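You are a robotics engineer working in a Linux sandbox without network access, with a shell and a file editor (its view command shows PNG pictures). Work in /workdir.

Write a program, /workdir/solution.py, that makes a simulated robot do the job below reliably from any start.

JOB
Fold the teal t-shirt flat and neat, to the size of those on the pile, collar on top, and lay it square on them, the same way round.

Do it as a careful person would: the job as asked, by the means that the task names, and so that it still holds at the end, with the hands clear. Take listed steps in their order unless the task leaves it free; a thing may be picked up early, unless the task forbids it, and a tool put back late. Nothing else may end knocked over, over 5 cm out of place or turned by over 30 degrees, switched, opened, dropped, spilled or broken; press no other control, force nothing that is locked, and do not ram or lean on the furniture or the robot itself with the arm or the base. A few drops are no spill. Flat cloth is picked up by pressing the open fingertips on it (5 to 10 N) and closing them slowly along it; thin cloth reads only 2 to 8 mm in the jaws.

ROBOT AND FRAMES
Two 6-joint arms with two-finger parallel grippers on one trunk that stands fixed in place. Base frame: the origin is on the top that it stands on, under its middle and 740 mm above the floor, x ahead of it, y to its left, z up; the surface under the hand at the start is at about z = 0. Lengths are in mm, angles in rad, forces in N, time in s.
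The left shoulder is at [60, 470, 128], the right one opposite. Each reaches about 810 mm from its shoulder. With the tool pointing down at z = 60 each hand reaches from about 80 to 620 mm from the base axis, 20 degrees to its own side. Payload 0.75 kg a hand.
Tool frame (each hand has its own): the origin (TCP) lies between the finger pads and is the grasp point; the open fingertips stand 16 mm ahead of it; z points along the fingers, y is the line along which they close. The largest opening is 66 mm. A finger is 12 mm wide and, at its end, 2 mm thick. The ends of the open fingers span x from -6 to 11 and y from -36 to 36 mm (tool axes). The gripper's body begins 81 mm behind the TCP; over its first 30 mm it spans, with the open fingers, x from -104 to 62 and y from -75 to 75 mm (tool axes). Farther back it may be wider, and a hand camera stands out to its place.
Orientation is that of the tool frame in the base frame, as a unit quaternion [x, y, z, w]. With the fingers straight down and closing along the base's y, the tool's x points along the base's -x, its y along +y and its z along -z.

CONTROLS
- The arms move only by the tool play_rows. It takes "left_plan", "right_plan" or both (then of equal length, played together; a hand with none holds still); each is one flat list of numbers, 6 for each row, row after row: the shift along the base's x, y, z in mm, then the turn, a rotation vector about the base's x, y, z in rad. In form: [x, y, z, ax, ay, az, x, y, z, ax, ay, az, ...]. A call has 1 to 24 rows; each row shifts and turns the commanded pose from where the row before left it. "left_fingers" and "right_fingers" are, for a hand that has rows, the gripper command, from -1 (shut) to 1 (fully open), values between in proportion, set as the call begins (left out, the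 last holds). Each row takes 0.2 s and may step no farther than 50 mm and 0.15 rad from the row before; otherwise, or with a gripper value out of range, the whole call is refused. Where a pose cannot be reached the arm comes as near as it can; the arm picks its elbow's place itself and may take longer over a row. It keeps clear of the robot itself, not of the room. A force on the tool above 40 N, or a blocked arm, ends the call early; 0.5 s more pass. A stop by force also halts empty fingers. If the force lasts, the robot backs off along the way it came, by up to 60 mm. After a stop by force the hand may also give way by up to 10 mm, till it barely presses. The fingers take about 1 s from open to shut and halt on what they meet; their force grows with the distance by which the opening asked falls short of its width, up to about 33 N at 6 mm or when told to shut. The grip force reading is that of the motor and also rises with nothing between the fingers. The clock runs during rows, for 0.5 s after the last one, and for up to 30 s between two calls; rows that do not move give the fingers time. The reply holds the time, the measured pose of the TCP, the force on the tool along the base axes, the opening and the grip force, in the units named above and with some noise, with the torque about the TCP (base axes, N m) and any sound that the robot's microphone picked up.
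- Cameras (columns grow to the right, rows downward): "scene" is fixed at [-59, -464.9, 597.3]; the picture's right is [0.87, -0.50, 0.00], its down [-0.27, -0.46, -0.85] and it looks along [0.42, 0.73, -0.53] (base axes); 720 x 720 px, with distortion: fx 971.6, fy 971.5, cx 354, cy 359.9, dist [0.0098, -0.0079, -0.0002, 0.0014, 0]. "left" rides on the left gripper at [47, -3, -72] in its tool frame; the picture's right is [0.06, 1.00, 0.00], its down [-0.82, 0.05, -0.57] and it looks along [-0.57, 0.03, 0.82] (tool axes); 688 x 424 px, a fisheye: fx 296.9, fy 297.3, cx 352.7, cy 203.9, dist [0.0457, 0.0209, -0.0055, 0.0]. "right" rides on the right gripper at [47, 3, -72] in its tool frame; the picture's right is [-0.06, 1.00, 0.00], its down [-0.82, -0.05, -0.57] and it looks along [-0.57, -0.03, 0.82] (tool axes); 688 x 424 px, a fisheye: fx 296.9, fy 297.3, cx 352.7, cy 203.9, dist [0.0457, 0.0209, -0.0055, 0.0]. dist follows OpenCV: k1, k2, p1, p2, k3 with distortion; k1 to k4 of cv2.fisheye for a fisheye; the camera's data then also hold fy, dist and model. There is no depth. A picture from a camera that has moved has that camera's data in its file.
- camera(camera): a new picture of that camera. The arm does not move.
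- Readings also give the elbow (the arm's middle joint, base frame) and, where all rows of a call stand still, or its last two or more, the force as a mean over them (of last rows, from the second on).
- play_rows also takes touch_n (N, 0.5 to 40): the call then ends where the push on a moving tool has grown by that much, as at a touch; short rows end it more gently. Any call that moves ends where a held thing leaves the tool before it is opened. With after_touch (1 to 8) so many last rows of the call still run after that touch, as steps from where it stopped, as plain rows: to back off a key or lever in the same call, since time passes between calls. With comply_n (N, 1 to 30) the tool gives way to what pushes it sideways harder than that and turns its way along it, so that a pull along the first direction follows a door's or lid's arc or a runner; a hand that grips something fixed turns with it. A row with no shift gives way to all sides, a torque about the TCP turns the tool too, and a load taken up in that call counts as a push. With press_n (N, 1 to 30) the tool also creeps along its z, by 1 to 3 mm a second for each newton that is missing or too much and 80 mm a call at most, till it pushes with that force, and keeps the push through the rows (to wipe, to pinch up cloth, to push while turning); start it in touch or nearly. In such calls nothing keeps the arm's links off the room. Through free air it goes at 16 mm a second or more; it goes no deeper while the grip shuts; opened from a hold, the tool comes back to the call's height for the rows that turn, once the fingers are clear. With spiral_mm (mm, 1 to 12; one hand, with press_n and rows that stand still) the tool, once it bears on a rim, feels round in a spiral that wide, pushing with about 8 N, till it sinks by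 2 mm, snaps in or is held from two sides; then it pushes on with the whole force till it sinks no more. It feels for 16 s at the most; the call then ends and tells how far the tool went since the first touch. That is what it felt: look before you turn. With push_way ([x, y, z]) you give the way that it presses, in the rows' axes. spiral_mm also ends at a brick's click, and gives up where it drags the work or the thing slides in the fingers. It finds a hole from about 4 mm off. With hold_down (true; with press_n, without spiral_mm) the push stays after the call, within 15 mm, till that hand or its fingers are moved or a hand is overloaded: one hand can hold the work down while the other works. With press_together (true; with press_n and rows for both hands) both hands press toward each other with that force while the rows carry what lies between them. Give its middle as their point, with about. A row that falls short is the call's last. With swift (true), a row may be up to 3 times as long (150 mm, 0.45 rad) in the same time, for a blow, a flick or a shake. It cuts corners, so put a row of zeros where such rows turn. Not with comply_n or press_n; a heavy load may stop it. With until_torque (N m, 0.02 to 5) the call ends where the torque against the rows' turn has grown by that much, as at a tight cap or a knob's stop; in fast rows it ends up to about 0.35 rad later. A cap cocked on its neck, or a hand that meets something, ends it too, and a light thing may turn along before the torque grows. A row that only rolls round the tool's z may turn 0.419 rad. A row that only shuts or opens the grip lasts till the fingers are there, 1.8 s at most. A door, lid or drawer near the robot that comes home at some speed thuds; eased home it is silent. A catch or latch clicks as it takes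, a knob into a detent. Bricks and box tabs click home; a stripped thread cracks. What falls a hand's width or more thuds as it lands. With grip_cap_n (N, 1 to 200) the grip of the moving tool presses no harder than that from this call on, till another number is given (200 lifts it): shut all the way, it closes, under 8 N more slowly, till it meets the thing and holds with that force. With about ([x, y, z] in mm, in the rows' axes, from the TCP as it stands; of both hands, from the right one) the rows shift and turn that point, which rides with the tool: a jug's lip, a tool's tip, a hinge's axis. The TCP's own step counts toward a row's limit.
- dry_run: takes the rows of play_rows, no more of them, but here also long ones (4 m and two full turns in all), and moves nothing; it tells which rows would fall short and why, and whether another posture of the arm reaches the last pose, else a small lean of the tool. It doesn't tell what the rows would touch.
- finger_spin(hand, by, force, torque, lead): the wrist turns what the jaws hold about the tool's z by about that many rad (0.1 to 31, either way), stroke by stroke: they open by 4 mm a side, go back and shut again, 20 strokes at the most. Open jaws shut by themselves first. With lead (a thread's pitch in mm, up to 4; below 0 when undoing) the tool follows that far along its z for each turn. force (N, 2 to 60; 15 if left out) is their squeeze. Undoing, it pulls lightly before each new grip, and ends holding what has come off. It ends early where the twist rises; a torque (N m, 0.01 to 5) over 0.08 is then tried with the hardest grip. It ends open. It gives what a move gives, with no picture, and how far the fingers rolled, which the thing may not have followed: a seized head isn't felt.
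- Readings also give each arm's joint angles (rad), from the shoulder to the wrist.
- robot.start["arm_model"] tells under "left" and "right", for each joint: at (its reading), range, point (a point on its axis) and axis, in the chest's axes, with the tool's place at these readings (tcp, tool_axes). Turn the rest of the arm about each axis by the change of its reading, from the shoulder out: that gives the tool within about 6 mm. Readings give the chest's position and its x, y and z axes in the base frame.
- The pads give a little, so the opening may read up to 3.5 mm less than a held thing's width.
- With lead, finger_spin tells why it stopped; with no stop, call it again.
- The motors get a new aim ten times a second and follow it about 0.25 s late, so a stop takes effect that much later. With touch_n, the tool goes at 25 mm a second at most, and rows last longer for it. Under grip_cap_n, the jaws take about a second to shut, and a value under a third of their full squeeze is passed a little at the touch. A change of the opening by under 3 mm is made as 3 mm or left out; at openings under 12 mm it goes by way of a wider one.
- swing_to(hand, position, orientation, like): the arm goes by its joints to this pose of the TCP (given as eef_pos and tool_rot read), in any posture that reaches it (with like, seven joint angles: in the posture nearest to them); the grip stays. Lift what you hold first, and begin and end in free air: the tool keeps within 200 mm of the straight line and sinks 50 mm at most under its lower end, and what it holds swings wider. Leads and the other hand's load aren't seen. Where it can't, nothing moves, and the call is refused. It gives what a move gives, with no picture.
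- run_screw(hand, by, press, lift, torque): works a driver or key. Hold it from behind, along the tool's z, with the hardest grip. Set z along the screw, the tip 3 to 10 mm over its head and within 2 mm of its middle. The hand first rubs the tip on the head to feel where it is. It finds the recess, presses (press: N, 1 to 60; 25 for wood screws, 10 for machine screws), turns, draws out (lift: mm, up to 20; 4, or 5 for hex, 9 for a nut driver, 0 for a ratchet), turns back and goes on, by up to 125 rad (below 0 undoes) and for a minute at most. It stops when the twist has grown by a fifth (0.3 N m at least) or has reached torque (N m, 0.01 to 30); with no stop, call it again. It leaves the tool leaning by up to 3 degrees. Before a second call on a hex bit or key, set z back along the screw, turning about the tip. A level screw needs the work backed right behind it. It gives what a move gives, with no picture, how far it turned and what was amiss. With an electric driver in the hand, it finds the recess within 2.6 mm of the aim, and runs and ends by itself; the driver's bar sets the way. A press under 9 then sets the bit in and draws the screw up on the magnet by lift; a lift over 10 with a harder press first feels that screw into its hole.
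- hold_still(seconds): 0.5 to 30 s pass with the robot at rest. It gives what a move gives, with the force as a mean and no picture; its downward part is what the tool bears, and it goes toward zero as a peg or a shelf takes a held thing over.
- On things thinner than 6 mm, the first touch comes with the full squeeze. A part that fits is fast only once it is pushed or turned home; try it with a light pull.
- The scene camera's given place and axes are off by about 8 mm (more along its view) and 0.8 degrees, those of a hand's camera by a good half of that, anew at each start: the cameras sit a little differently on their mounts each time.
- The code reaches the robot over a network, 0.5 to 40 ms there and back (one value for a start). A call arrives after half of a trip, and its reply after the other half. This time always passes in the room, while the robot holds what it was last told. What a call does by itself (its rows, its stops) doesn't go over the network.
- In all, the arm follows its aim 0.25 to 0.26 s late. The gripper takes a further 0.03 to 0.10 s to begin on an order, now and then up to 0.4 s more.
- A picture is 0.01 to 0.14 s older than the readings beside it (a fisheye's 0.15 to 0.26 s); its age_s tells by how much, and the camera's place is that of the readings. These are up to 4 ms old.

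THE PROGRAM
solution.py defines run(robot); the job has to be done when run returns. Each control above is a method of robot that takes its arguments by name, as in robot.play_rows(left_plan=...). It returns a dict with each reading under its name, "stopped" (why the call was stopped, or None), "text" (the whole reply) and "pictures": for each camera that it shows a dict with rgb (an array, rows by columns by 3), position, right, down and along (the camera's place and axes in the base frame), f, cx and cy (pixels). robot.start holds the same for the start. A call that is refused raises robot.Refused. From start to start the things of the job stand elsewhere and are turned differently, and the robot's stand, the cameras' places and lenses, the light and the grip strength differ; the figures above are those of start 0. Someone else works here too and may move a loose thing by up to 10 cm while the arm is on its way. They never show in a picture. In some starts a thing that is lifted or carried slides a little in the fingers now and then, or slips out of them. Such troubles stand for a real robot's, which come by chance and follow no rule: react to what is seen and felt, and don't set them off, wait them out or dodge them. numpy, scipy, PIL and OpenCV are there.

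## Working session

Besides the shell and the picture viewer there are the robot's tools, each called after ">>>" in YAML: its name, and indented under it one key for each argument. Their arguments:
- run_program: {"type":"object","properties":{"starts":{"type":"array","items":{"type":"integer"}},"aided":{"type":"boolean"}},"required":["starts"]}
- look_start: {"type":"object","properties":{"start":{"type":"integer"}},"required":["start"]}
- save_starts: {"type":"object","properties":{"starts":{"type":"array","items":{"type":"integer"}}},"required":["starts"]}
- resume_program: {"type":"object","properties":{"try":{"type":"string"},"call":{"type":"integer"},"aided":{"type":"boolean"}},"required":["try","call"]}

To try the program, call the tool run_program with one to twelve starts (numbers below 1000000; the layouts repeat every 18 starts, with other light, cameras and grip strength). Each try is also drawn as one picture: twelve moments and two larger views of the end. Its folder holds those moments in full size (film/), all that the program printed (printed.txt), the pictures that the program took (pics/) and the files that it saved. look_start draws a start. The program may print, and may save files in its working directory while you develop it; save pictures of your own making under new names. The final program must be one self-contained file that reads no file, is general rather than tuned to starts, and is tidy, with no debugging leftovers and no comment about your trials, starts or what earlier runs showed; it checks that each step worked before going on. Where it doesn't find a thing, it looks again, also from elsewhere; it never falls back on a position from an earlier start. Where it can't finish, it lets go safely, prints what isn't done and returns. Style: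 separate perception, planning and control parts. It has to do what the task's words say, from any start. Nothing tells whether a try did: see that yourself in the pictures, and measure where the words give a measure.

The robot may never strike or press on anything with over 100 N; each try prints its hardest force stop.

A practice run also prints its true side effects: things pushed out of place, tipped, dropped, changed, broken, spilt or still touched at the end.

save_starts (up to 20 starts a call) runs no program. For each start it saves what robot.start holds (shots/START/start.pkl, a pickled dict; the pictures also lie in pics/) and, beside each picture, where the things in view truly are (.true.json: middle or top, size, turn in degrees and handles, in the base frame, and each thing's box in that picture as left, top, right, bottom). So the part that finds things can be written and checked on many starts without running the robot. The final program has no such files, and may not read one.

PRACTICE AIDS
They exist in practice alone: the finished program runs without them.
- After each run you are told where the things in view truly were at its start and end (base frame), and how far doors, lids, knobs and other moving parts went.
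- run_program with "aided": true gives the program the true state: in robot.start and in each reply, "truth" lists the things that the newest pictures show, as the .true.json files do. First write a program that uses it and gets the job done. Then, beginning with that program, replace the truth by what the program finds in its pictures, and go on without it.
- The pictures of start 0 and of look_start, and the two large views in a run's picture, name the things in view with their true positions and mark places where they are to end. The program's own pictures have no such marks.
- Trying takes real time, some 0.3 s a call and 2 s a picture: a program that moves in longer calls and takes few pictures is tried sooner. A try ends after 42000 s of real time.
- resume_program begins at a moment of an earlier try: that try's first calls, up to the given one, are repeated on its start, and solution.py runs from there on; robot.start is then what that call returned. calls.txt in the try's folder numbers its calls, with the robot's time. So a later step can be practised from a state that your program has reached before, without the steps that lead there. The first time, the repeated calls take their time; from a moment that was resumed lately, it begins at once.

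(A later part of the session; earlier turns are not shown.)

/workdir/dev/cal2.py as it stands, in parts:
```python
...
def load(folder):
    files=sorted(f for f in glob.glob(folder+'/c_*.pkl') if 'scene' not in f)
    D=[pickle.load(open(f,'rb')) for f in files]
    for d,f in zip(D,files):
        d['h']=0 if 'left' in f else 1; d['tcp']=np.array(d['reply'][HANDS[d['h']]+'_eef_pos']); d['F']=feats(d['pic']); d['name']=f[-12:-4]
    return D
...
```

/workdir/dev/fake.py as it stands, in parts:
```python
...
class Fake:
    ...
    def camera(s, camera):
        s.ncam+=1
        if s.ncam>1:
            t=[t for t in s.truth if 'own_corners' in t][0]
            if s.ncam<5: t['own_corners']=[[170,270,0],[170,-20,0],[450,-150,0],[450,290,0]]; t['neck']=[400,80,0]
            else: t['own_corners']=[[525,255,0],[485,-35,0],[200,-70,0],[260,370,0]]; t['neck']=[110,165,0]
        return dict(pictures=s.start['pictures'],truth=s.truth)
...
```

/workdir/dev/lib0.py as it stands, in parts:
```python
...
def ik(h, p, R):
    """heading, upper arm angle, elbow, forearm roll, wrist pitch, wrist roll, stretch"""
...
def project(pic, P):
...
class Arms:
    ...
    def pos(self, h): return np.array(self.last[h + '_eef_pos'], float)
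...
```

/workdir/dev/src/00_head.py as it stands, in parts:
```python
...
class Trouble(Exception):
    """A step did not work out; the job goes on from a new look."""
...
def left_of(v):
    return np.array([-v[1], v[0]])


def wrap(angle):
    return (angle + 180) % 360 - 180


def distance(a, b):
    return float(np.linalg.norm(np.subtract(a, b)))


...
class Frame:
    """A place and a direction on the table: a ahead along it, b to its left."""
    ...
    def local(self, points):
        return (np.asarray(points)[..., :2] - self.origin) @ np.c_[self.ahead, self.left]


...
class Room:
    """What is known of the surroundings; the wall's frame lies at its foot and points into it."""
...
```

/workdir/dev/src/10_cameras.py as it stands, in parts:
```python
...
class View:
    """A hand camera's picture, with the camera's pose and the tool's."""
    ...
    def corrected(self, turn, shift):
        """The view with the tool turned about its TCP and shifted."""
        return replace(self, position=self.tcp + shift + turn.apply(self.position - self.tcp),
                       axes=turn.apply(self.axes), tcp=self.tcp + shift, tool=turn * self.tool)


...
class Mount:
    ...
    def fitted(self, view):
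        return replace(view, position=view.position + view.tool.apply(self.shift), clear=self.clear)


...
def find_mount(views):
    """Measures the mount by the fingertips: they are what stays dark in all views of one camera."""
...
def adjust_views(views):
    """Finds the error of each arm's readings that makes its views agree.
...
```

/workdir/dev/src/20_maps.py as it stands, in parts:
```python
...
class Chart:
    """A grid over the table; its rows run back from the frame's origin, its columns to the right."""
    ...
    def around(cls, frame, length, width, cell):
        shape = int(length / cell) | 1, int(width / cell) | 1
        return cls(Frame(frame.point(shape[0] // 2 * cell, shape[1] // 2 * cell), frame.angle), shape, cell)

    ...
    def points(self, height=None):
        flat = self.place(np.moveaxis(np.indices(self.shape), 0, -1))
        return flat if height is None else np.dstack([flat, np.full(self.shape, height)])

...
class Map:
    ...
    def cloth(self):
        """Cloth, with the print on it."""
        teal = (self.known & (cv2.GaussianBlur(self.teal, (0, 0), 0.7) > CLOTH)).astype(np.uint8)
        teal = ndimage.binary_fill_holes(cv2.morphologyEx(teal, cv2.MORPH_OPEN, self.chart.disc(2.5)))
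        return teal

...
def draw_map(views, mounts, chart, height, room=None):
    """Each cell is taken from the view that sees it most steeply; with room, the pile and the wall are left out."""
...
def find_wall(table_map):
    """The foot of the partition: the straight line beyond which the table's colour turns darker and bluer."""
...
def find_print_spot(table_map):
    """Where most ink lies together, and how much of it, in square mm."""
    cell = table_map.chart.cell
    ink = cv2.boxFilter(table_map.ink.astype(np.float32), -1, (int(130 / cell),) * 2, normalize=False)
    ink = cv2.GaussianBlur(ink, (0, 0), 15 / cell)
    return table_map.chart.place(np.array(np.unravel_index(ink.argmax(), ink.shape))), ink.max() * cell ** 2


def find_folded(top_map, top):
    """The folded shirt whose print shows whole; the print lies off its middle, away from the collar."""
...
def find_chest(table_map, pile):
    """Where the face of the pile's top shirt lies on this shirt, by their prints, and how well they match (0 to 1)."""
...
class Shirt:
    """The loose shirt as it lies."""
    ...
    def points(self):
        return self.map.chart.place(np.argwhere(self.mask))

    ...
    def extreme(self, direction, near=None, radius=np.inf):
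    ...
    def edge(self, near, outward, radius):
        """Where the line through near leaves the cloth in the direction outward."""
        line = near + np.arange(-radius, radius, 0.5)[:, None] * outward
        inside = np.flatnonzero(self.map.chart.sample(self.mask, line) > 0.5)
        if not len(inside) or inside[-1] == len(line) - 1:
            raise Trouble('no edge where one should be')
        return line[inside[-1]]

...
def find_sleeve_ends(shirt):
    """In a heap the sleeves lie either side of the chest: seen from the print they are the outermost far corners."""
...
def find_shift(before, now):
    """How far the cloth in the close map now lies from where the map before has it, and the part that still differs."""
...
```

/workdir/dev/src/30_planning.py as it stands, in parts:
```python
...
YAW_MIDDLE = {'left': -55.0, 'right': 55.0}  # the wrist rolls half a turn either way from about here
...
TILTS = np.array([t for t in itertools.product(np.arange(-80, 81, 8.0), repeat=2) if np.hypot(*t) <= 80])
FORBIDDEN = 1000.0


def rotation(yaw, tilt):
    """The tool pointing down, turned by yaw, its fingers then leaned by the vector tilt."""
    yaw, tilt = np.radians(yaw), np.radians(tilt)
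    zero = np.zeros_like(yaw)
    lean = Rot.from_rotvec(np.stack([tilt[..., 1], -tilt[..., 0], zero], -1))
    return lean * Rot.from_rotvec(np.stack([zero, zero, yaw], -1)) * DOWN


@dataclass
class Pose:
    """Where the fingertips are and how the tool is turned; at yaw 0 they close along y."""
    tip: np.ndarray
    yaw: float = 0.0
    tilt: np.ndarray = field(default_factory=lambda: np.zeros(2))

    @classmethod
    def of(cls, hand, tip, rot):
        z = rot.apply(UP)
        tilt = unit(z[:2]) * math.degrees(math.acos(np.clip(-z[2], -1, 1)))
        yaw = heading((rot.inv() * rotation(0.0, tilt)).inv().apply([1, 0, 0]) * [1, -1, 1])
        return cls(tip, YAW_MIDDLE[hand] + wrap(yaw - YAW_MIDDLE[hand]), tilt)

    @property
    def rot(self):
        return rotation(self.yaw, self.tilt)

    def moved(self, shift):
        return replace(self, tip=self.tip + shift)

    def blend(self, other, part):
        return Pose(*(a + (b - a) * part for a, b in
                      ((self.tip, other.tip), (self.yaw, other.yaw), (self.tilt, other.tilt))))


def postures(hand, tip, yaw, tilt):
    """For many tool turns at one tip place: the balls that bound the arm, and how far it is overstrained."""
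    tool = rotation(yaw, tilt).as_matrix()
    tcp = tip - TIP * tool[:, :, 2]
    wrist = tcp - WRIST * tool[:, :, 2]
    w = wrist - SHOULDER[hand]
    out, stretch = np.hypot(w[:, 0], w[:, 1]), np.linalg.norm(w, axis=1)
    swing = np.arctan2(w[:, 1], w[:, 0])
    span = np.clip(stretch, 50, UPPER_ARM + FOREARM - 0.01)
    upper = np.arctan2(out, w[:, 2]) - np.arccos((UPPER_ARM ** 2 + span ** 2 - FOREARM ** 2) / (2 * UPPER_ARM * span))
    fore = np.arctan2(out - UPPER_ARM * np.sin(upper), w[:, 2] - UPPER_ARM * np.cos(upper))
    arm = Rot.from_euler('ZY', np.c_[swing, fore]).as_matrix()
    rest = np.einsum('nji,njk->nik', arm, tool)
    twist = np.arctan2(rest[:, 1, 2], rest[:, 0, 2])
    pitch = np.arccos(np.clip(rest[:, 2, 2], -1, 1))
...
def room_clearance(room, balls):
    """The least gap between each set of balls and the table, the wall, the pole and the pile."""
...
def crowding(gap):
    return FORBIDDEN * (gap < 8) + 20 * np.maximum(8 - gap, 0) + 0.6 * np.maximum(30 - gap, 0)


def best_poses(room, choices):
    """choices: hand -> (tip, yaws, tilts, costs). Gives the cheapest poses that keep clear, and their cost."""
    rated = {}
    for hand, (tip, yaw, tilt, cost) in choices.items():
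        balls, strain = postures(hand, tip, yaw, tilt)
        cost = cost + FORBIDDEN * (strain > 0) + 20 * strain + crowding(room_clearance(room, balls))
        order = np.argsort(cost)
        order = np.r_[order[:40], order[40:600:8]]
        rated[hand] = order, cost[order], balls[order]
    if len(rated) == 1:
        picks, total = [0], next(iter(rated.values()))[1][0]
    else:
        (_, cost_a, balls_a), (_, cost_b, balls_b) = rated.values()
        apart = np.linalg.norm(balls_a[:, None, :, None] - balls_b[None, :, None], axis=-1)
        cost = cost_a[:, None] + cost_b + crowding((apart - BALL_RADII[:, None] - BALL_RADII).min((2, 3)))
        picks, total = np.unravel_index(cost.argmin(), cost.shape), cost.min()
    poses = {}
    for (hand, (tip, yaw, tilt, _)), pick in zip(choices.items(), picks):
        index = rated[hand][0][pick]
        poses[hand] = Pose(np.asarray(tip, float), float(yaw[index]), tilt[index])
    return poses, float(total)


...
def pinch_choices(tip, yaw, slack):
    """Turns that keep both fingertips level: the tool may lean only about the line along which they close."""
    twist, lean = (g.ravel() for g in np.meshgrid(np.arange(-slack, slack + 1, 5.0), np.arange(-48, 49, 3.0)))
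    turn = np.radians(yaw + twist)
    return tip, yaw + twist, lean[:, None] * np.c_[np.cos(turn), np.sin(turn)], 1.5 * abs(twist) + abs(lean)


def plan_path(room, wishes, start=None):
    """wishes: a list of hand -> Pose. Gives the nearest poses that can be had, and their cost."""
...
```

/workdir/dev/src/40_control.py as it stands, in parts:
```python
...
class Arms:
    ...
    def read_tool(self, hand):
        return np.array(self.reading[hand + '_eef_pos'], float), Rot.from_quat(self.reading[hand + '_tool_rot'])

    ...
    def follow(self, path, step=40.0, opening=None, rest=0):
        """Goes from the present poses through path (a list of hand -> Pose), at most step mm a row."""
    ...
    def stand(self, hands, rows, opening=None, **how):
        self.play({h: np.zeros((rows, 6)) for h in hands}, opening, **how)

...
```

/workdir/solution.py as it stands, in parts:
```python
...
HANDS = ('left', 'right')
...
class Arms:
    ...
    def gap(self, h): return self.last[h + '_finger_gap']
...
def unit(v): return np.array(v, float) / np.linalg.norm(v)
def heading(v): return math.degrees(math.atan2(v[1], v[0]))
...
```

View /workdir/tmp/m.jpg

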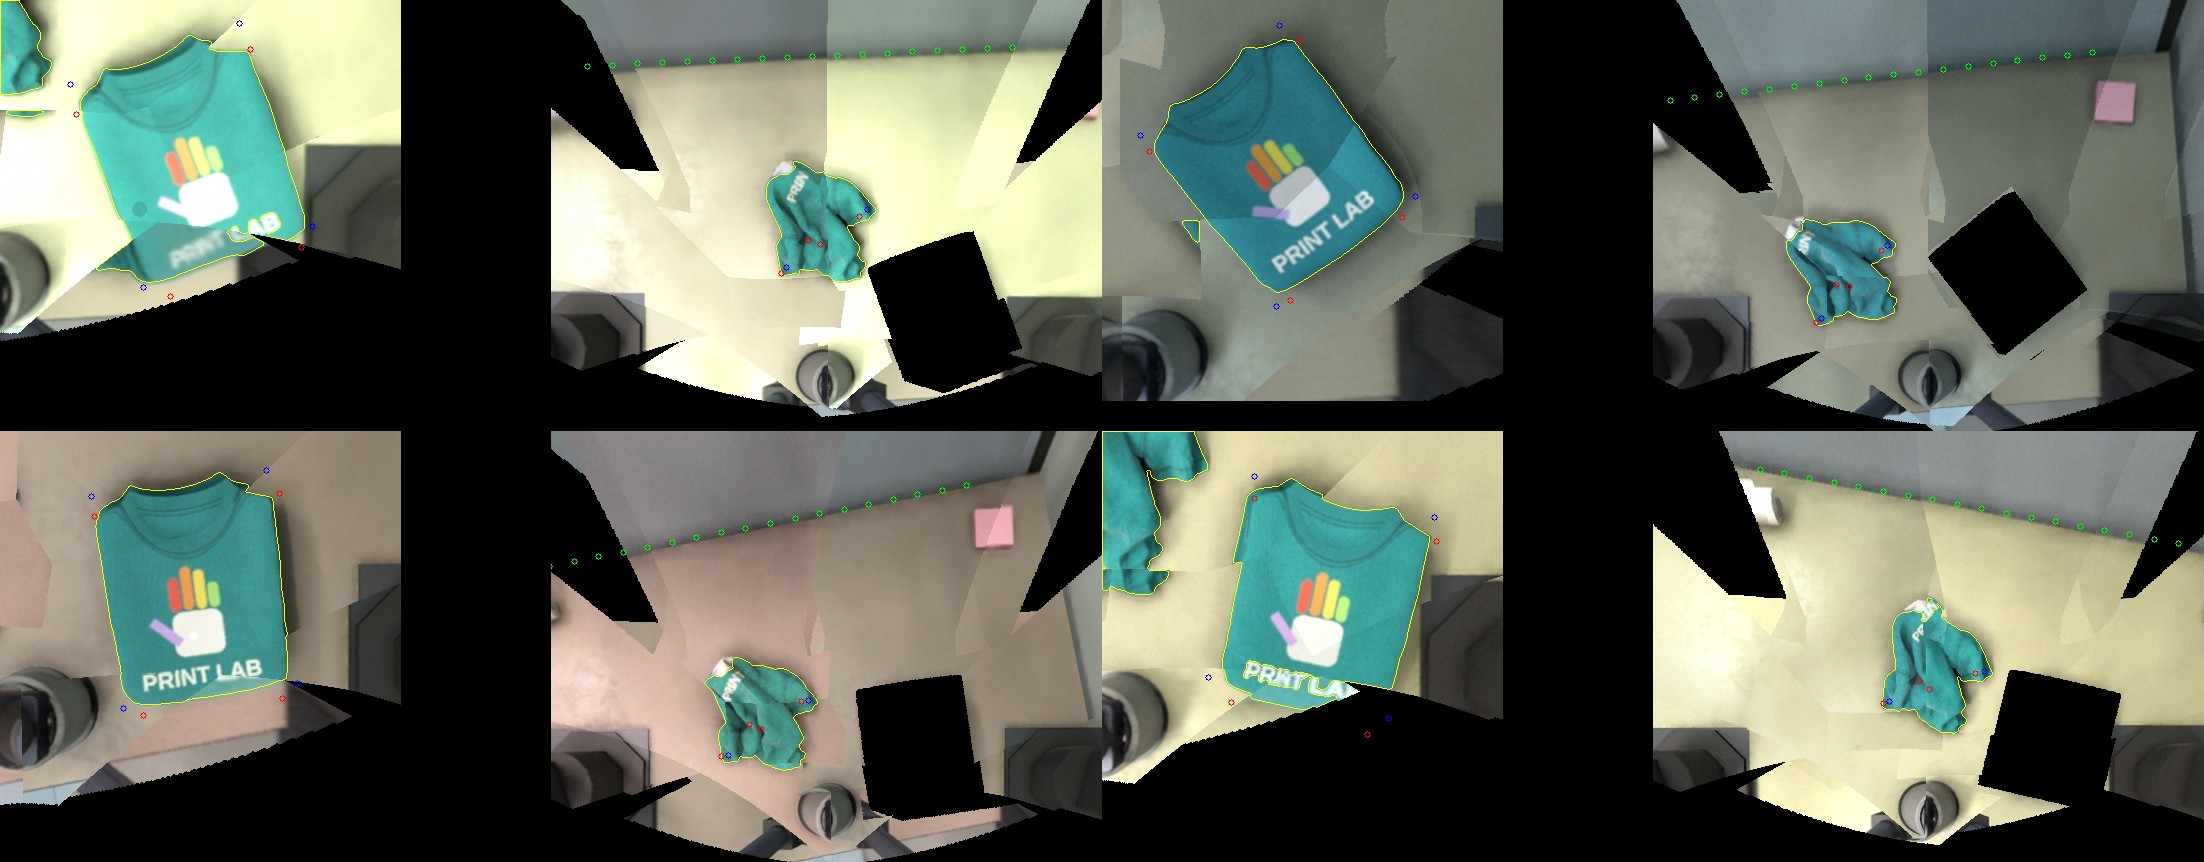

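```bash
cd /workdir/dev/src
python3 - <<'E'
import re
s=open('30_planning.py').read()
s=s.replace('''def best_poses(room, choices):
    """choices: hand -> (tip, yaws, tilts, costs). Gives the cheapest poses that keep clear, and their cost."""
    rated = {}
    for hand, (tip, yaw, tilt, cost) in choices.items():
        balls, strain = postures(hand, tip, yaw, tilt)
''','''def best_poses(room, choices, back=0.0):
    """choices: hand -> (tip, yaws, tilts, costs). Gives the cheapest poses that keep clear, and their cost.

    With back, they must also keep clear when drawn back that far along the fingers.
    """
    rated = {}
    for hand, (tip, yaw, tilt, cost) in choices.items():
        balls, strain = postures(hand, tip, yaw, tilt)
        if back:
            drawn_back, more = postures(hand, tip - back * rotation(yaw, tilt).apply(UP), yaw, tilt)
            strain, cost = np.maximum(strain, more), cost + crowding(room_clearance(room, drawn_back))
''')
s=s.replace('''    def blend(self, other, part):''','''    def drawn_back(self, by):
        return self.moved(-by * self.rot.apply(UP))

    def blend(self, other, part):''')
s+='''
@dataclass
class Grasp:
    """A place on the cloth's outline and how to pinch it."""
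    point: np.ndarray
    outward: np.ndarray
    closing: float  # the heading along which the fingers close
    inset: float = 5.0
    kind: str = 'corner'  # or 'edge', 'lobe'
    slack: float = 15.0
    sideways: float = 0.0

    @property
    def centre(self):
        return self.point - self.inset * self.outward + self.sideways * left_of(self.outward)


@dataclass
class Way:
    """Where a hand carries what it holds: the place, how far that is turned, and the wished lean of the fingers."""
    tip: np.ndarray
    turn: float = 0.0
    tilt: np.ndarray = field(default_factory=lambda: np.zeros(2))


def plan_carry(room, grasps, legs):
    """The pinch poses from which the legs (lists of hand -> Way) are carried out best, the legs' poses, the cost."""
    plans = []
    ways = [way for leg in legs for way in leg]
    for flips in itertools.product((-90, 90), repeat=len(grasps)):
        yaws = {h: YAW_MIDDLE[h] + wrap(g.closing + flip - YAW_MIDDLE[h]) for (h, g), flip in zip(grasps.items(), flips)}
        pinch, cost = best_poses(room, {h: pinch_choices(np.r_[g.centre, room.table], yaws[h], g.slack)
                                        for h, g in grasps.items()}, HOVER)
        if plans and cost > FORBIDDEN:
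            continue
        wishes = [{h: Pose(w.tip, pinch[h].yaw + w.turn, w.tilt) for h, w in way.items()} for way in ways]
        path, more = plan_path(room, wishes, pinch)
        plans.append((3 * cost + more, pinch, path))
    cost, pinch, path = min(plans, key=lambda plan: plan[0])
    ends = np.cumsum([len(leg) for leg in legs])
    return pinch, [path[end - len(leg):end] for end, leg in zip(ends, legs)], cost


def plan_travel(room, start, goal):
    """A way for empty hands over the things on the table."""
    level = room.table + 130
    a, b = ({h: p.moved(UP * max(level - p.tip[2], 0)) for h, p in poses.items()} for poses in (start, goal))
    far = max(max(distance(a[h].tip, b[h].tip) / 110, abs(a[h].yaw - b[h].yaw) / 40) for h in goal)
    wishes = [{h: a[h].blend(b[h], part) for h in goal} for part in np.linspace(0, 1, 2 + int(far))]
    return plan_path(room, wishes)[0] + [goal]

'''
s=s.replace("FORBIDDEN = 1000.0\n","FORBIDDEN = 1000.0\nHOVER = 65.0\n")
open('30_planning.py','w').write(s)
E
cat > 45_skills.py <<'E'

# ---------------------------------------------------------------- skills

CAMERA_FROM_TIP = np.array([47.0, 0.0, -88.0])
TABLE_CHART = Chart.around(Frame(np.array([310.0, 40.0]), 0.0), 760, 1000, 2.0)
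PARKED = {'left': Pose(np.array([300.0, 330.0, 260.0])), 'right': Pose(np.array([300.0, -300.0, 250.0]))}
FIRST_LOOKS = [
    {'left': ((160, 170, 340), 0, (-8, 0)), 'right': ((200, -220, 320), 0, (-16, 0))},
    {'left': ((330, 140, 330), 0, (-16, 0)), 'right': ((340, -240, 290), 0, (-16, 0))},
    {'left': ((200, 40, 230), -20, (0, 0)), 'right': ((190, -330, 220), 20, (-8, 8))},
    {'left': ((210, 290, 280), -35, (0, 0)), 'right': ((220, -70, 270), 0, (-16, 0))}]
HELD = 0.9  # the least opening that tells of cloth in the jaws


class Worker:
    """Looks and handles cloth."""

    def __init__(self, robot):
        self.arms = Arms(robot)
        self.room = Room()
        self.mounts = {}

    def note(self, what, *data):
        pass

    def view(self, hand):
        view = View.of(hand, self.arms.picture(hand), *self.arms.read_tool(hand))
        if hand not in self.mounts:
            return view
        return self.mounts[hand].fitted(view).corrected(self.arms.turn_error[hand], self.arms.place_error[hand])

    def travel(self, goal, exact=False):
        if not exact:
            goal = plan_path(self.room, [goal])[0][0]
        self.arms.follow(plan_travel(self.room, self.arms.poses(goal), goal), 48, FULL_OPENING, rest=2)

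    def calibrate(self):
        """Looks from several places, learns the errors of cameras and arms, and finds the pile and the wall."""
        views = []
        for look in FIRST_LOOKS:
            self.travel({h: Pose(np.array(tip, float), yaw, np.array(tilt, float)) for h, (tip, yaw, tilt) in look.items()})
            views += [self.view(h) for h in HANDS]
        self.note('first', views)
        self.mounts = {h: find_mount([v for v in views if v.hand == h]) for h in HANDS}
        errors, views, places = adjust_views([self.mounts[v.hand].fitted(v) for v in views])
        for hand, (turn, shift) in errors.items():
            self.arms.turn_error[hand], self.arms.place_error[hand] = turn, shift
        spot = find_print_spot(draw_map(views, self.mounts, TABLE_CHART, 50))[0]
        top = float(np.median(places[np.linalg.norm(places[:, :2] - spot, axis=1) < 70, 2]))
        self.room.pile = find_folded(draw_map(views, self.mounts, Chart.around(Frame(spot, 0), 400, 400, 1.5), top), top)
        self.room.wall = find_wall(draw_map(views, self.mounts, TABLE_CHART, self.room.table)) or self.room.wall
        self.room.pile = self.look_at_pile(top)

    def look_at_pile(self, top):
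        frame, views = self.room.pile.frame, []
        for ahead in (-25, 45):
            pose = Pose(np.zeros(3), frame.angle, -20 * frame.ahead)
            tip = np.r_[frame.point(ahead), top + 340] - pose.rot.apply(CAMERA_FROM_TIP)
            self.travel({'left': PARKED['left'], 'right': pose.moved(tip)})
            views.append(self.view('right'))
        top_map = draw_map(views, self.mounts, Chart.around(frame, 460, 460, 1.0), top)
        self.note('pile', views, top_map)
        return find_folded(top_map, top)

    def survey(self, middle=140.0):
        """The loose shirt, seen from above by the left camera."""
        views = []
        for ahead, tilt in ((150, -8), (380, -16)):
            self.travel({'left': Pose(np.array([ahead, middle, 360.0]), 0.0, np.array([tilt, 0.0])), 'right': PARKED['right']})
            views.append(self.view('left'))
        table_map = draw_map(views, self.mounts, TABLE_CHART, self.room.table + 5, self.room)
        self.note('survey', views, table_map)
        return Shirt.on(table_map)

    def aim(self, hand, grasp, shirt):
        """The grasp as a close look shows it."""
        view = self.view(hand)
        close = draw_map([view], self.mounts, Chart.around(Frame(grasp.point, 0.0), 150, 150, 1.0), self.room.table + 4, self.room)
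        shift, differs = find_shift(shirt.map, close)
        point, near = grasp.point + shift, Shirt(close, close.cloth)
        self.note('aim', view, close, grasp, shift, differs)
        if differs > 0.12:
            raise Trouble('the shirt is not where it was seen')
        if grasp.kind == 'corner':
            point = near.extreme(grasp.outward, point, 22)
        elif grasp.kind == 'edge':
            point = near.edge(point, grasp.outward, 22)
        return replace(grasp, point=point)

    def pinch(self, shirt, grasps, poses, opening, press=6):
        hands = list(grasps)
        self.travel({h: p.drawn_back(HOVER) for h, p in poses.items()}, exact=True)
        poses = {h: replace(p, tip=np.r_[self.aim(h, grasps[h], shirt).centre, self.room.table]) for h, p in poses.items()}
        self.arms.follow([{h: p.moved(28 * UP) for h, p in poses.items()}], 25, opening, rest=1)
        self.arms.follow([{h: p.moved(10 * UP) for h, p in poses.items()}], 15)
        self.arms.stand(hands, 5, press_n=press, push_way=[0, 0, -1])
        self.note('pressed', poses)
        self.arms.stand(hands, 6, 0, press_n=press, push_way=[0, 0, -1])
        self.note('shut', poses)
        self.room.table = float(np.mean([self.arms.pose(h).tip[2] for h in hands])) - 1
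        self.arms.follow([{h: p.moved(35 * UP) for h, p in self.arms.poses(hands).items()}], 18)
        self.note('lifted', poses)
        self.check_hold(hands)

    def check_hold(self, hands):
        for hand in hands:
            if self.arms.gap(hand) < HELD:
                raise Trouble(f'the {hand} hand holds no cloth')

    def let_go(self, hands, away, opening=24):
        """Opens a little and draws the fingers off the cloth in the direction away (hand -> vector)."""
        self.arms.stand(hands, 1, opening)
        poses = self.arms.poses(hands)
        off = {h: p.moved(np.r_[away[h], 12]) for h, p in poses.items()}
        self.arms.follow([off, {h: p.drawn_back(30).moved(30 * UP) for h, p in off.items()}], 20)

E
cd /workdir; cat > dev/debug.py <<'E'

# ---------------------------------------------------------------- development only
import pickle, time, zlib
T0 = time.time()
LAYOUT = {(312,22):0,(338,93):1,(220,99):2,(220,106):3,(330,46):4,(225,177):5,(305,108):6,(219,73):7,(205,139):8,(335,42):9,(285,159):10,(327,42):11,(327,69):12,(286,-5):13,(317,104):14,(342,35):15,(266,68):16,(322,146):17}
def plain(o):
    if isinstance(o, Rot): return ('Rot', o.as_quat())
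    if hasattr(o, '__dataclass_fields__'): return (type(o).__name__, {k: plain(getattr(o, k)) for k in o.__dataclass_fields__})
    if isinstance(o, dict): return {k: plain(v) for k, v in o.items()}
    if isinstance(o, (list, tuple)): return [plain(v) for v in o]
    return o
def log(*a):
    with open('log.txt', 'a') as f: print(*a, file=f)
np.set_printoptions(suppress=True, precision=1, linewidth=200)
class Logged(Worker):
    count = 0
    stage = ''
    truth = None
    def __init__(self, robot):
        super().__init__(robot)
        self.truth = robot.start.get('truth')
        def picture(hand):
            r = robot.camera(camera=hand)
            self.truth = r.get('truth')
            return r['pictures'][hand]
        self.arms.picture = picture
        play = self.arms.play
        def played(*a, **k):
            try: play(*a, **k)
            finally:
                for key, v in self.arms.reading.items():
                    if 'reach' in key or 'sound' in key or 'heard' in key: log('   !!', self.stage, self.arms.reading['t'], key[:30], str(v)[:110])
        self.arms.play = played
    def own(self):
        for t in self.truth or []:
            if 'own_corners' in t: return t
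    def note(self, what, *data):
        a = self.arms
        s = f"{self.stage} {what} t={a.reading['t']} w={time.time()-T0:.0f}"
        if what in ('pressed', 'shut', 'lifted', 'at'):
            for h, p in data[0].items():
                q = a.pose(h)
                s += f" | {h[0]} {np.round(p.tip).astype(int)} e={q.tip - p.tip} yaw={q.yaw:.0f} tilt={np.round(q.tilt).astype(int)} g={a.gap(h)} F={np.round(a.reading[h+'_force']).astype(int)}"
            log(s)
            if what == 'lifted' and getattr(self, 'closeups', False):
                self.note('closeup', [self.view(h) for h in data[0]])
            return
        if what == 'aim': s += f" {data[0].hand} shift={data[3]} differs={data[4]:.3f}"
        t = self.own()
        if what in ('survey', 'scene') and t: s += f" open={t['lies_open']} top={t['top_z']} own={np.round(t['own_corners']).astype(int).tolist()} neck={t['neck']}"
        log(s)
        self.count += 1
        data = [d for d in data if not isinstance(d, Map) or what == 'aim']
        with open(f'{self.count:03d}_{self.stage}_{what}.pkl', 'wb') as f:
            f.write(zlib.compress(pickle.dumps(plain(dict(data=data, room=self.room, mounts=self.mounts, truth=self.truth, turn=a.turn_error, place=a.place_error))), 1))
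    def scene(self):
        p = self.arms.picture('scene')
        cv2.imwrite(f'{self.count:03d}_{self.stage}_scene{self.arms.reading["t"]}.jpg', p['rgb'][..., ::-1])
        t = self.own()
        if t: log(self.stage, 'scene', f"top={t['top_z']} own={np.round(t['own_corners']).astype(int).tolist()} neck={t['neck']}")
E
cat > dev/e8.py <<'E'

def across(frame, a, half, z, turn=0.0, tilt=(0, 0)):
    return {h: Way(np.r_[frame.point(a, s * half), z], turn, np.array(tilt, float)) for h, s in zip(HANDS, (1, -1))}

def carry(W, shirt, grasps, legs, opening, steps, shots=()):
    pinch, paths, cost = plan_carry(W.room, grasps, legs)
    log(W.stage, 'cost', round(cost))
    W.pinch(shirt, grasps, pinch, opening)
    for i, (path, step) in enumerate(zip(paths, steps)):
        W.arms.follow(path, step)
        W.note('at', path[-1])
        if i in shots: W.scene()
        W.check_hold(grasps)

def pile_left(room):
    p = room.pile
    return max(p.frame.point(a * p.length / 2, p.width / 2)[1] for a in (-1, 1))

def stage_a(W, yc):
    room = W.room
    W.stage = 'A'
    shirt = W.survey(100)
    ends = sorted(find_sleeve_ends(shirt), key=lambda p: -p[1])
    mid = shirt.points.mean(0)
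    grasps = {h: Grasp(p, unit(p - mid), 100, 0, 'lobe', 30) for h, p in zip(HANDS, ends)}
    f = Frame(np.array([0.0, yc]), 0.0); z = room.table
    legs = [[{h: Way(np.r_[g.centre, z + 190]) for h, g in grasps.items()}, across(f, 250, 170, z + 370), across(f, 180, 225, z + 370)],
            [across(f, a, 225, z + h) for a, h in ((170, 300), (230, 220), (320, 130), (410, 70), (450, 35))]]
    carry(W, shirt, grasps, legs, 43, (35, 30))
    W.let_go(HANDS, {h: np.zeros(2) for h in HANDS}, 33)

def hem_corners(shirt, f):
    return [shirt.extreme(unit(-f.ahead + s * f.left)) for s in (1, -1)]

def stage_b(W, yc, v):
    room = W.room
    W.stage = 'B'
    shirt = W.survey(yc)
    corners = hem_corners(shirt, Frame(np.zeros(2), 0.0))
    hem = Frame(np.mean(corners, 0), heading(corners[0] - corners[1]) - 90)
    width = distance(*corners)
    grasps = {}
    for h, p, s in zip(HANDS, corners, (1, -1)):
        out = unit(-hem.ahead + s * hem.left)
        if v['close'] == 'diag': grasps[h] = Grasp(p, out, heading(out), v['inset'], 'corner', 10)
        else:
            d = v['inset'] * hem.ahead - 9 * s * hem.left
            grasps[h] = Grasp(p, out, hem.angle, -d @ out, 'corner', 10, d @ left_of(out))
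    half = abs(hem.local(grasps['left'].centre)[1]) + v.get('stretch', 0)
    wall = room.wall.origin[0] - (yc - room.wall.origin[1]) * math.tan(math.radians(room.wall.angle))
    neck = min(wall - 25, 560)
    f = Frame(np.array([neck, yc]), 0.0); z = room.table
    log('hem', width, half, 'neck', neck)
    L = 415
    end = -L - min(25, max(neck - L - 115, 0))
    turn = -hem.angle
    legs = [[across(hem, 70, half, z + 150), across(hem, 150, half, z + 320), across(f, -60, half, z + 470, turn), across(f, 0, half, z + 460, turn)],
            [across(f, -d, half, z + h, turn, (t, 0)) for d, h, t in ((5, 415, 0), (100, 325, 0), (220, 215, 0), (330, 110, 15), (-end - 15, 35, 30))],
            [across(f, end, half, z + 10, turn, (30, 0))]]
    carry(W, shirt, grasps, legs, v['open'], (35, 28, 15), (0,))
    W.let_go(HANDS, {h: 12 * (g.outward if v['close'] == 'diag' else -f.ahead) for h, g in grasps.items()})

def stage_j(W, yc, v):
    room = W.room; pile = room.pile
    W.stage = 'J'
    shirt = W.survey(yc)
    chest, score = find_chest(shirt.map, pile)
    corners = hem_corners(shirt, chest)
    hem = Frame(np.mean(corners, 0), heading(corners[0] - corners[1]) - 90)
    log('chest', chest, score, 'hem', hem, distance(*corners))
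    w = 180.0
    top = shirt.edge(chest.point(pile.length / 2 - 20, -w / 2), chest.ahead, 45)
    low = shirt.edge(hem.point(0, -w / 2), -hem.ahead, 45)
    line = Frame((top + low) / 2, heading(top - low))
    closing = line.angle + v['close']
    far, near = ('right', 'left') if v['lay'] != 'long' else ('left', 'right')
    grasps = {far: Grasp(top, line.ahead, closing, v['inset'], 'edge', 15), near: Grasp(low, -line.ahead, closing, v['inset'], 'edge', 15)}
    half = distance(top, low) / 2 - v['inset'] + 3
    z = room.table
    def at(f, b, h, tilt=0.0):
        return {hand: Way(np.r_[f.point(s * half, b), z + h], wrap(f.angle - line.angle), tilt * f.left) for hand, s in ((far, 1), (near, -1))}
    wall = room.wall.origin[0] - (60 - room.wall.origin[1]) * math.tan(math.radians(room.wall.angle))
    if v['lay'] == 'long': f = Frame(np.array([line.origin[0], max(pile_left(room) + 150, 90)]), 0.0)
    elif v['lay'] == 'cross': f = Frame(np.array([min(wall - 140, 410), 90.0]), -90.0)
    else: f = Frame(np.array([300, 130.0]), -90.0)
    mid = Frame((line.origin + f.origin) / 2, (line.angle + f.angle) / 2)
    lift = [at(line, 40, 130), at(line, 90, 260), at(mid, 0, 370)]
    if v['lay'] == 'down':
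        legs = [lift + [at(f, -130, 370)], [at(f, b, h, t) for b, h, t in ((-130, 330, 0), (-40, 250, 0), (90, 120, -15), (180, 35, -30))], [at(f, 195, 14, -30)]]
        away = f.left
    else:
        turn = v['turn']
        legs = [lift + [at(f, -70, 370)], [at(f, -65, 330), at(f, 15, 255), at(f, w / 2 + 5, turn)],
                [at(f, b, h, t) for b, h, t in ((w / 2 - 45, turn - 25, 0), (0, 100, 15), (-w / 2 + 20, 40, 30))], [at(f, -w / 2, 16, 30)]]
        away = -f.left
    carry(W, shirt, grasps, legs, v['open'], (35, 25, 22, 15)[:len(legs) - 1] + (15,), (0, 1))
    W.let_go(HANDS, {h: 10 * away for h in HANDS})
    W.stage = 'K'
    W.survey(f.origin[1])

B_VAR = [dict(close='diag', inset=8, open=30), dict(close='v', inset=2, open=30), dict(close='diag', inset=3, open=36), dict(close='v', inset=6, open=24, stretch=5)]
J_VAR = [dict(lay='long', close=90, inset=10, open=32, turn=185), dict(lay='cross', close=90, inset=10, open=40, turn=185), dict(lay='down', close=90, inset=10, open=32),
         dict(lay='long', close=0, inset=6, open=32, turn=170), dict(lay='cross', close=45, inset=10, open=32, turn=170), dict(lay='down', close=45, inset=10, open=40)]
ORDER = [0, 1, 2, 4, 6, 7, 9, 11, 12, 13, 15, 16]

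def run(robot):
    W = Logged(robot); W.closeups = True
    k = ORDER.index(LAYOUT[tuple(int(v) for v in W.own()['centre'][:2])])
    log('variant', B_VAR[k % 4], J_VAR[k // 2])
    try:
        W.calibrate()
        log(W.room.table, W.room.wall, W.room.pile.frame, W.room.pile.length, W.room.pile.width, W.room.pile.top)
        yc = max(130.0, pile_left(W.room) + 200)
        stage_a(W, yc)
        stage_b(W, yc, B_VAR[k % 4])
        stage_j(W, yc, J_VAR[k // 2])
    except Trouble as e:
        log('TROUBLE', e); print(W.stage, e)
        W.scene()
E
cat > dev/build.sh <<'E'
#!/bin/bash
cd /workdir/dev; cat src/[0-4]*.py debug.py "$@" > ../solution.py
E
chmod +x dev/build.sh; dev/build.sh e8.py; python3 -c "
import pickle
for s in range(18):
    st=pickle.load(open(f'shots/{s}/start.pkl','rb')); print(s,[round(v) for v in st['left_eef_pos']+st['right_eef_pos']],end='; ')"
```

```text
0 [317, 155, 263, 322, -142, 228]; 1 [351, 226, 224, 335, -110, 222]; 2 [355, 220, 222, 283, -55, 248]; 3 [283, 213, 284, 281, -62, 262]; 4 [348, 230, 251, 272, -94, 278]; 5 [316, 362, 276, 395, -471, 203]; 6 [389, 322, 228, 351, -35, 225]; 7 [327, 261, 275, 346, -70, 223]; 8 [358, 419, 246, 395, -471, 203]; 9 [310, 170, 276, 343, -82, 227]; 10 [288, 304, 329, 352, -30, 218]; 11 [364, 315, 226, 349, -52, 224]; 12 [358, 283, 257, 346, -65, 221]; 13 [332, 117, 226, 403, -267, 227]; 14 [327, 261, 265, 351, -38, 218]; 15 [327, 133, 272, 330, -123, 224]; 16 [315, 158, 251, 336, -108, 225]; 17 [294, 351, 336, 396, -471, 203]; 
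```

```bash
cd /workdir; cat > dev/fake2.py <<'E'
# rendered kinematic stand-in: python3 fake2.py START [stages]; shirt drawings follow the releases
import pickle, json, numpy as np, sys, os, importlib.util, cv2, math, shutil, time
from scipy.spatial.transform import Rotation as Rot
exec(open('/workdir/dev/lib0.py').read())
TEAL=(62,145,138)
def assets():
    f='/workdir/tmp/assets.pkl'
    if os.path.exists(f): return pickle.load(open(f,'rb'))
    def rect(s,name,z,c,ang):
        files,v,*_=pickle.load(open(f'/workdir/runs/006_start{s}/ba.pkl','rb')); k=[j for j,f in enumerate(files) if f.endswith(name+'.pkl')][0]
        pic=pickle.load(open(f'/workdir/runs/006_start{s}/c_{name}.pkl','rb'))['pic']; R=Rot.from_rotvec(v[k,:3],degrees=True)
        pic=dict(pic,position=pic['position']+v[k,3:],**{a:R.apply(pic[a]) for a in ('right','down','along')})
        A,B=np.meshgrid(np.arange(-200,200.),np.arange(-200,200.),indexing='ij'); t=math.radians(ang)
        P=np.stack([c[0]+A*math.cos(t)-B*math.sin(t),c[1]+A*math.sin(t)+B*math.cos(t),A*0+z],-1); uv=project(pic,P).astype(np.float32)
        im=cv2.remap(pic['rgb'],uv[...,0],uv[...,1],1); g=im.astype(float); m=((g[...,1]-g[...,0])/(g[...,1]+g[...,0]+15)>.2)
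        from scipy import ndimage
        m=ndimage.binary_fill_holes(ndimage.binary_closing(m,iterations=2)); l,_=ndimage.label(m); return im,l==l[200,200]
    pile=rect(5,'right_11',49,(214,-157),37.5); m=np.zeros((400,400),np.uint8)
    cv2.fillPoly(m,[np.array([(200+b,200+a) for a,b in [(-107,-85),(-107,85),(85,90),(107,52),(97,0),(107,-52),(85,-90)]])],1)
    im=pile[0].copy(); im[~pile[1]]=np.median(im[pile[1]],0)
    a=dict(pile=(im,m>0),heap=rect(5,'left_00',10,(225,177),48)); pickle.dump(a,open(f,'wb')); return a
AS=assets()
def drawing(poly,chest=None):
    im=np.zeros((800,800,3),np.uint8); im[:]=np.median(AS['pile'][0][AS['pile'][1]],0); m=np.zeros((800,800),np.uint8)
    if chest is not None: o=int(chest)+200; im[o+100:o+300,300:500]=AS['pile'][0][100:300,100:300]
    cv2.fillPoly(m,[np.array([(400+b,400+a) for a,b in poly],np.int32)],1); return im,m>0
def sym(half): return half+[(a,-b) for a,b in half[::-1]]
FLAT=sym([(200,0),(210,52),(175,125),(95,240),(15,200),(45,155),(-210,155)])
STRIP=sym([(200,0),(210,52),(190,90),(-210,90)])
SHAPES=dict(A=drawing(sym([(150,225),(100,225),(95,155),(-150,155)])),flat=drawing(FLAT,103),back=drawing(FLAT),strip=drawing(STRIP,103),backstrip=drawing(STRIP),
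    side=drawing([(200,0),(210,52),(175,125),(95,240),(15,200),(45,155),(-210,155),(-210,-90),(190,-90),(210,-52)]),
    side2=drawing([(a,-b) for a,b in [(200,0),(210,52),(175,125),(95,240),(15,200),(45,155),(-210,155),(-210,-90),(190,-90),(210,-52)]]),
    packet=AS['pile'],backpacket=drawing(sym([(97,0),(107,52),(85,90),(-107,90)])),heap=AS['heap'])
class Fake:
    class Refused(Exception): pass
    def __init__(s, n, script):
        s.start=pickle.load(open(f'/workdir/shots/{n}/start.pkl','rb')); th={}
        for c in ['scene','left','right']:
            for t in json.load(open(f'/workdir/shots/{n}/pics/000_{c}.true.json'))['things']: th[(t['name'],tuple(t['centre']))]=t
        s.start['truth']=s.truth=list(th.values()); s.st=dict(s.start); s.script=list(script); s.log=[]
        t=[t for t in s.truth if 'own_corners' in t][0]; c=np.array(t['own_corners']); d=c[3]-c[2]
        s.shirt=('heap',t['centre'][:2],math.degrees(math.atan2(d[1],d[0]))-90,4)
        p=max([t for t in s.truth if 'folded' in t['name']],key=lambda t:t['top_z']); c=np.array(p['corners'])[:,:2]; c=c[np.argsort(c[:,0])]; d=c[2]+c[3]-c[0]-c[1]
        s.pile=('pile',p['centre'][:2],math.degrees(math.atan2(d[1],d[0])),56)
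        s.cam={}; s.shut=False; rng=np.random.default_rng(0)
        s.table=np.clip(np.array([190,180,160])+cv2.GaussianBlur(rng.normal(0,40,(900,900)),(0,0),3)[...,None],0,255).astype(np.uint8); s.table[(WALL+400)//2:]=(100,112,130)
        for h in HANDS:
            p=s.start['pictures'][h]; R=Rot.from_quat(s.st[h+'_tool_rot']); r,c=np.indices((424,688)); x=(c-p['cx'])/p['f']; y=(r-p['cy'])/p['fy']; rr=np.hypot(x,y)+1e-9
            T=np.linspace(0,1.5,500); th=np.interp(rr,T*np.polyval(np.r_[p['dist'][::-1],1],T**2),T)
            ray=np.stack([np.sin(th)*x/rr,np.sin(th)*y/rr,np.cos(th)],-1); ax=R.inv().apply(np.array([p[k] for k in ('right','down','along')]))
            m=(np.hypot(c-352,r-204)>345).astype(np.uint8)
            for o in (-1,1):
                uv=project(p,np.array(s.st[h+'_eef_pos'])+R.apply([6,33.5*o,16])); cv2.fillPoly(m,[(np.array([[0,0],[-4,28],[55,300],[400,300],[400,60],[145,56]])*[o,1]+uv).astype(np.int32)],1)
            s.cam[h]=(R.inv().apply(p['position']-np.array(s.st[h+'_eef_pos'])),ax,ray@ax,m>0,p)
    def tips(s): return {h:np.array(s.st[h+'_eef_pos'])+Rot.from_quat(s.st[h+'_tool_rot']).apply([0,0,16]) for h in HANDS}
    def play_rows(s, **k):
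        s.st=dict(s.st); n=0; hs=[h for h in HANDS if h+'_plan' in k]
        for h in HANDS:
            if h in hs:
                r=np.reshape(k[h+'_plan'],(-1,6)); n=len(r); assert 0<n<=24
                assert np.linalg.norm(r[:,:3],axis=1).max()<=50 and np.linalg.norm(r[:,3:],axis=1).max()<=.15, (np.linalg.norm(r[:,:3],axis=1).max(), np.linalg.norm(r[:,3:],axis=1).max())
                R=Rot.from_quat(s.st[h+'_tool_rot']); p=np.array(s.st[h+'_eef_pos'])
                for v in r:
                    R=Rot.from_rotvec(v[3:])*R; p=p+v[:3]; q=ik(h,p,R)
                    if q[6]>603 or q[4]>2.2 or abs(q[5])>3.05: s.st[h+' hand out of reach']=f'{p.round()} {q.round(2)}'
                if 'press_n' in k: p[2]=1-R.apply([0,0,16])[2]
                s.st[h+'_eef_pos']=list(p); s.st[h+'_tool_rot']=list(R.as_quat())
                if h+'_fingers' in k: assert abs(k[h+'_fingers'])<=1; s.st[h+'_finger_gap']=max(3,33*(k[h+'_fingers']+1))
            else: assert h+'_fingers' not in k
        shut=any(s.st[h+'_finger_gap']<4 for h in HANDS)
        if s.shut and not shut and s.script: s.shirt=s.script.pop(0)(s,s.tips())
        s.shut=shut; s.st['t']=round(s.st['t']+.2*n+.5,1); out=s.st; s.st={k:v for k,v in s.st.items() if 'reach' not in k}
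        return out
    def hold_still(s,seconds): return s.st
    def camera(s, camera):
        if camera=='scene': return dict(pictures=s.start['pictures'],truth=s.truth)
        off,ax,ray,mask,p=s.cam[camera]; R=Rot.from_quat(s.st[camera+'_tool_rot']); pos=np.array(s.st[camera+'_eef_pos'])+R.apply(off); d=ray@R.as_matrix().T
        hit=lambda z:(pos[:2]+d[...,:2]*((z-pos[2])/np.minimum(d[...,2:],-1e-3))).clip(-5e3,5e3).astype(np.float32)
        P=hit(0); im=cv2.remap(s.table,(P[...,1]+900)/2,(P[...,0]+400)/2,1,borderMode=cv2.BORDER_REPLICATE)
        for name,c,ang,z in sorted((s.shirt,s.pile),key=lambda t:t[3]):
            tex,m=AS['pile'] if name=='pile' else SHAPES[name]; t=math.radians(ang); P=hit(z)-np.float32(c); o=len(tex)//2
            a=np.float32(P[...,0]*math.cos(t)+P[...,1]*math.sin(t)+o); b=np.float32(-P[...,0]*math.sin(t)+P[...,1]*math.cos(t)+o)
            w=cv2.remap(m.astype(np.float32),b,a,1)[...,None]; im=(im*(1-w)+w*cv2.remap(tex,b,a,1)).astype(np.uint8)
        im[mask]=45; A=R.apply(ax)
        return dict(pictures={camera:dict(p,rgb=im,position=pos,right=A[0],down=A[1],along=A[2])},truth=s.truth)
WALL=int(os.environ.get('WALL',580))
mid=lambda t:(t['left'][:2]+t['right'][:2])/2
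SCRIPT=[lambda s,t:('A',mid(t)-[110,0],0,4),lambda s,t:('flat',mid(t)+[205,0],0,4)]
if __name__=='__main__':
    if os.path.exists('/workdir/dev/script.py'): exec(open('/workdir/dev/script.py').read())
    for n in sys.argv[1:]:
        d=f'/workdir/tmp/fake{n}'; shutil.rmtree(d,ignore_errors=True); os.makedirs(d); os.chdir(d)
        spec=importlib.util.spec_from_file_location('sol','/workdir/solution.py'); m=importlib.util.module_from_spec(spec); sys.modules['sol']=m; spec.loader.exec_module(m)
        f=Fake(n,SCRIPT); t=time.time(); m.run(f); print(n,'t',f.st['t'],'cpu',round(time.time()-t))
E
python3 dev/fake2.py 0 2 && cut -c1-230 tmp/fake0/log.txt | grep -v -e closeup -e pressed -e lifted; grep -e '!!' -e cost tmp/fake2/log.txt
```

```text
0 t 107.4 cpu 20
2 t 113.5 cpu 20
variant {'close': 'diag', 'inset': 8, 'open': 30} {'lay': 'long', 'close': 90, 'inset': 10, 'open': 32, 'turn': 185}
 first t=9.2 w=2
 pile t=13.4 w=7
0.0 Frame(origin=array([581. ,  -5.1]), angle=np.float64(-0.5)) Frame(origin=array([ 135.9, -228.5]), angle=np.float64(20.860623577215485)) 210.1531705194639 175.96451042274023 55.39567452039634
A survey t=19.0 w=8 open=0.25 top=69.0 own=[[281, 36, 1], [272, 12, 1], [329, -67, 1], [214, 90, 1]] neck=[322.0, 68.0, 1.0]
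A cost 89
A aim t=21.7 w=11 left shift=[0. 0.] differs=0.008
A aim t=21.7 w=11 right shift=[-1. -1.] differs=0.009
A shut t=26.9 w=11 | l [225  72   0] e=[0.  0.  1.1] yaw=10 tilt=[0 0] g=3 F=[ 0 -1  0] | r [333 -82   0] e=[0.  0.  0.9] yaw=10 tilt=[0 0] g=3 F=[-1  0  0]
A at t=31.7 w=11 | l [180 355 370] e=[0. 0. 0.] yaw=10 tilt=[ 0 -8] g=3 F=[ 0 -1  0] | r [180 -95 370] e=[-0.  0. -0.] yaw=10 tilt=[0 8] g=3 F=[-1  0  0]
A at t=35.8 w=11 | l [450 355  35] e=[ 0. -0. -0.] yaw=10 tilt=[8 0] g=3 F=[ 0 -1  0] | r [450 -95  35] e=[ 0.  0. -0.] yaw=10 tilt=[8 0] g=3 F=[-1  0  0]
B survey t=44.0 w=12 open=0.25 top=69.0 own=[[281, 36, 1], [272, 12, 1], [329, -67, 1], [214, 90, 1]] neck=[322.0, 68.0, 1.0]
hem 304.79999999999995 146.74314575450762 neck 557.1566163549119
B cost 1791
B aim t=50.0 w=16 left shift=[1. 1.] differs=0.004
B aim t=50.0 w=16 right shift=[ 0. -1.] differs=0.004
B shut t=55.2 w=16 | l [198 279   0] e=[0.  0.  1.1] yaw=45 tilt=[-6 -6] g=3 F=[ 0 -1  0] | r [197 -18   0] e=[0.  0.  0.9] yaw=135 tilt=[0 0] g=3 F=[-1  0  0]
B at t=60.4 w=16 | l [557 277 460] e=[ 0. -0. -0.] yaw=45 tilt=[ 48 -24] g=3 F=[ 0 -1  0] | r [557 -17 460] e=[-0. -0.  0.] yaw=135 tilt=[64 48] g=3 F=[-1  0  0]
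B scene top=69.0 own=[[281, 36, 1], [272, 12, 1], [329, -67, 1], [214, 90, 1]] neck=[322.0, 68.0, 1.0]
B at t=66.4 w=16 | l [132 277  35] e=[ 0. -0. -0.] yaw=45 tilt=[ 38 -16] g=3 F=[ 0 -1  0] | r [132 -17  35] e=[ 0.  0. -0.] yaw=135 tilt=[ 6 -8] g=3 F=[-1  0  0]
B at t=67.3 w=16 | l [117 277  10] e=[ 0. -0. -0.] yaw=45 tilt=[38 -8] g=3 F=[ 0 -1  0] | r [117 -17  10] e=[ 0. -0. -0.] yaw=135 tilt=[-2 -8] g=3 F=[-1  0  0]
J survey t=79.0 w=17 open=0.25 top=69.0 own=[[281, 36, 1], [272, 12, 1], [329, -67, 1], [214, 90, 1]] neck=[322.0, 68.0, 1.0]
chest Frame(origin=array([424., 130.]), angle=np.float64(0.0)) 1.0012834072113037 hem Frame(origin=array([114.6, 130. ]), angle=-0.3759511629405523) 304.8065616091622
J cost 805
J aim t=82.9 w=19 left shift=[1. 1.] differs=0.006
J aim t=82.9 w=19 right shift=[0. 0.] differs=0.007
J shut t=88.1 w=19 | l [505  41   0] e=[0.  0.  1.1] yaw=-0 tilt=[30  0] g=3 F=[ 0 -1  0] | r [123  40   0] e=[0.  0.  0.9] yaw=-0 tilt=[0 0] g=3 F=[-1  0  0]
J at t=92.1 w=19 | l [508  20 370] e=[-0.  0.  0.] yaw=0 tilt=[ 40 -40] g=3 F=[ 0 -1  0] | r [120  20 370] e=[-0. -0.  0.] yaw=0 tilt=[ 0 32] g=3 F=[-1  0  0]
J scene top=69.0 own=[[281, 36, 1], [272, 12, 1], [329, -67, 1], [214, 90, 1]] neck=[322.0, 68.0, 1.0]
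J at t=95.0 w=19 | l [508 185 185] e=[ 0. -0. -0.] yaw=-0 tilt=[32 -8] g=3 F=[ 0 -1  0] | r [120 185 185] e=[ 0. -0.  0.] yaw=0 tilt=[ 0 40] g=3 F=[-1  0  0]
J scene top=69.0 own=[[281, 36, 1], [272, 12, 1], [329, -67, 1], [214, 90, 1]] neck=[322.0, 68.0, 1.0]
J at t=97.9 w=19 | l [508  20  40] e=[ 0. -0. -0.] yaw=-0 tilt=[32  6] g=3 F=[ 0 -1  0] | r [120  20  40] e=[ 0.  0. -0.] yaw=0 tilt=[ 0 30] g=3 F=[-1  0  0]
J at t=99.0 w=19 | l [508   0  16] e=[ 0.  0. -0.] yaw=0 tilt=[32 -2] g=3 F=[ 0 -1  0] | r [120   0  16] e=[0. 0. 0.] yaw=0 tilt=[ 0 30] g=3 F=[-1  0  0]
K survey t=107.4 w=21 open=0.25 top=69.0 own=[[281, 36, 1], [272, 12, 1], [329, -67, 1], [214, 90, 1]] neck=[322.0, 68.0, 1.0]
A cost 363
B cost 1735
J cost 851
   !! J 101.5 right hand out of reach [ 340. -107.   60.] [  1.1   0.4   1.8  -0.8   0.5   3.1 371. ]
```

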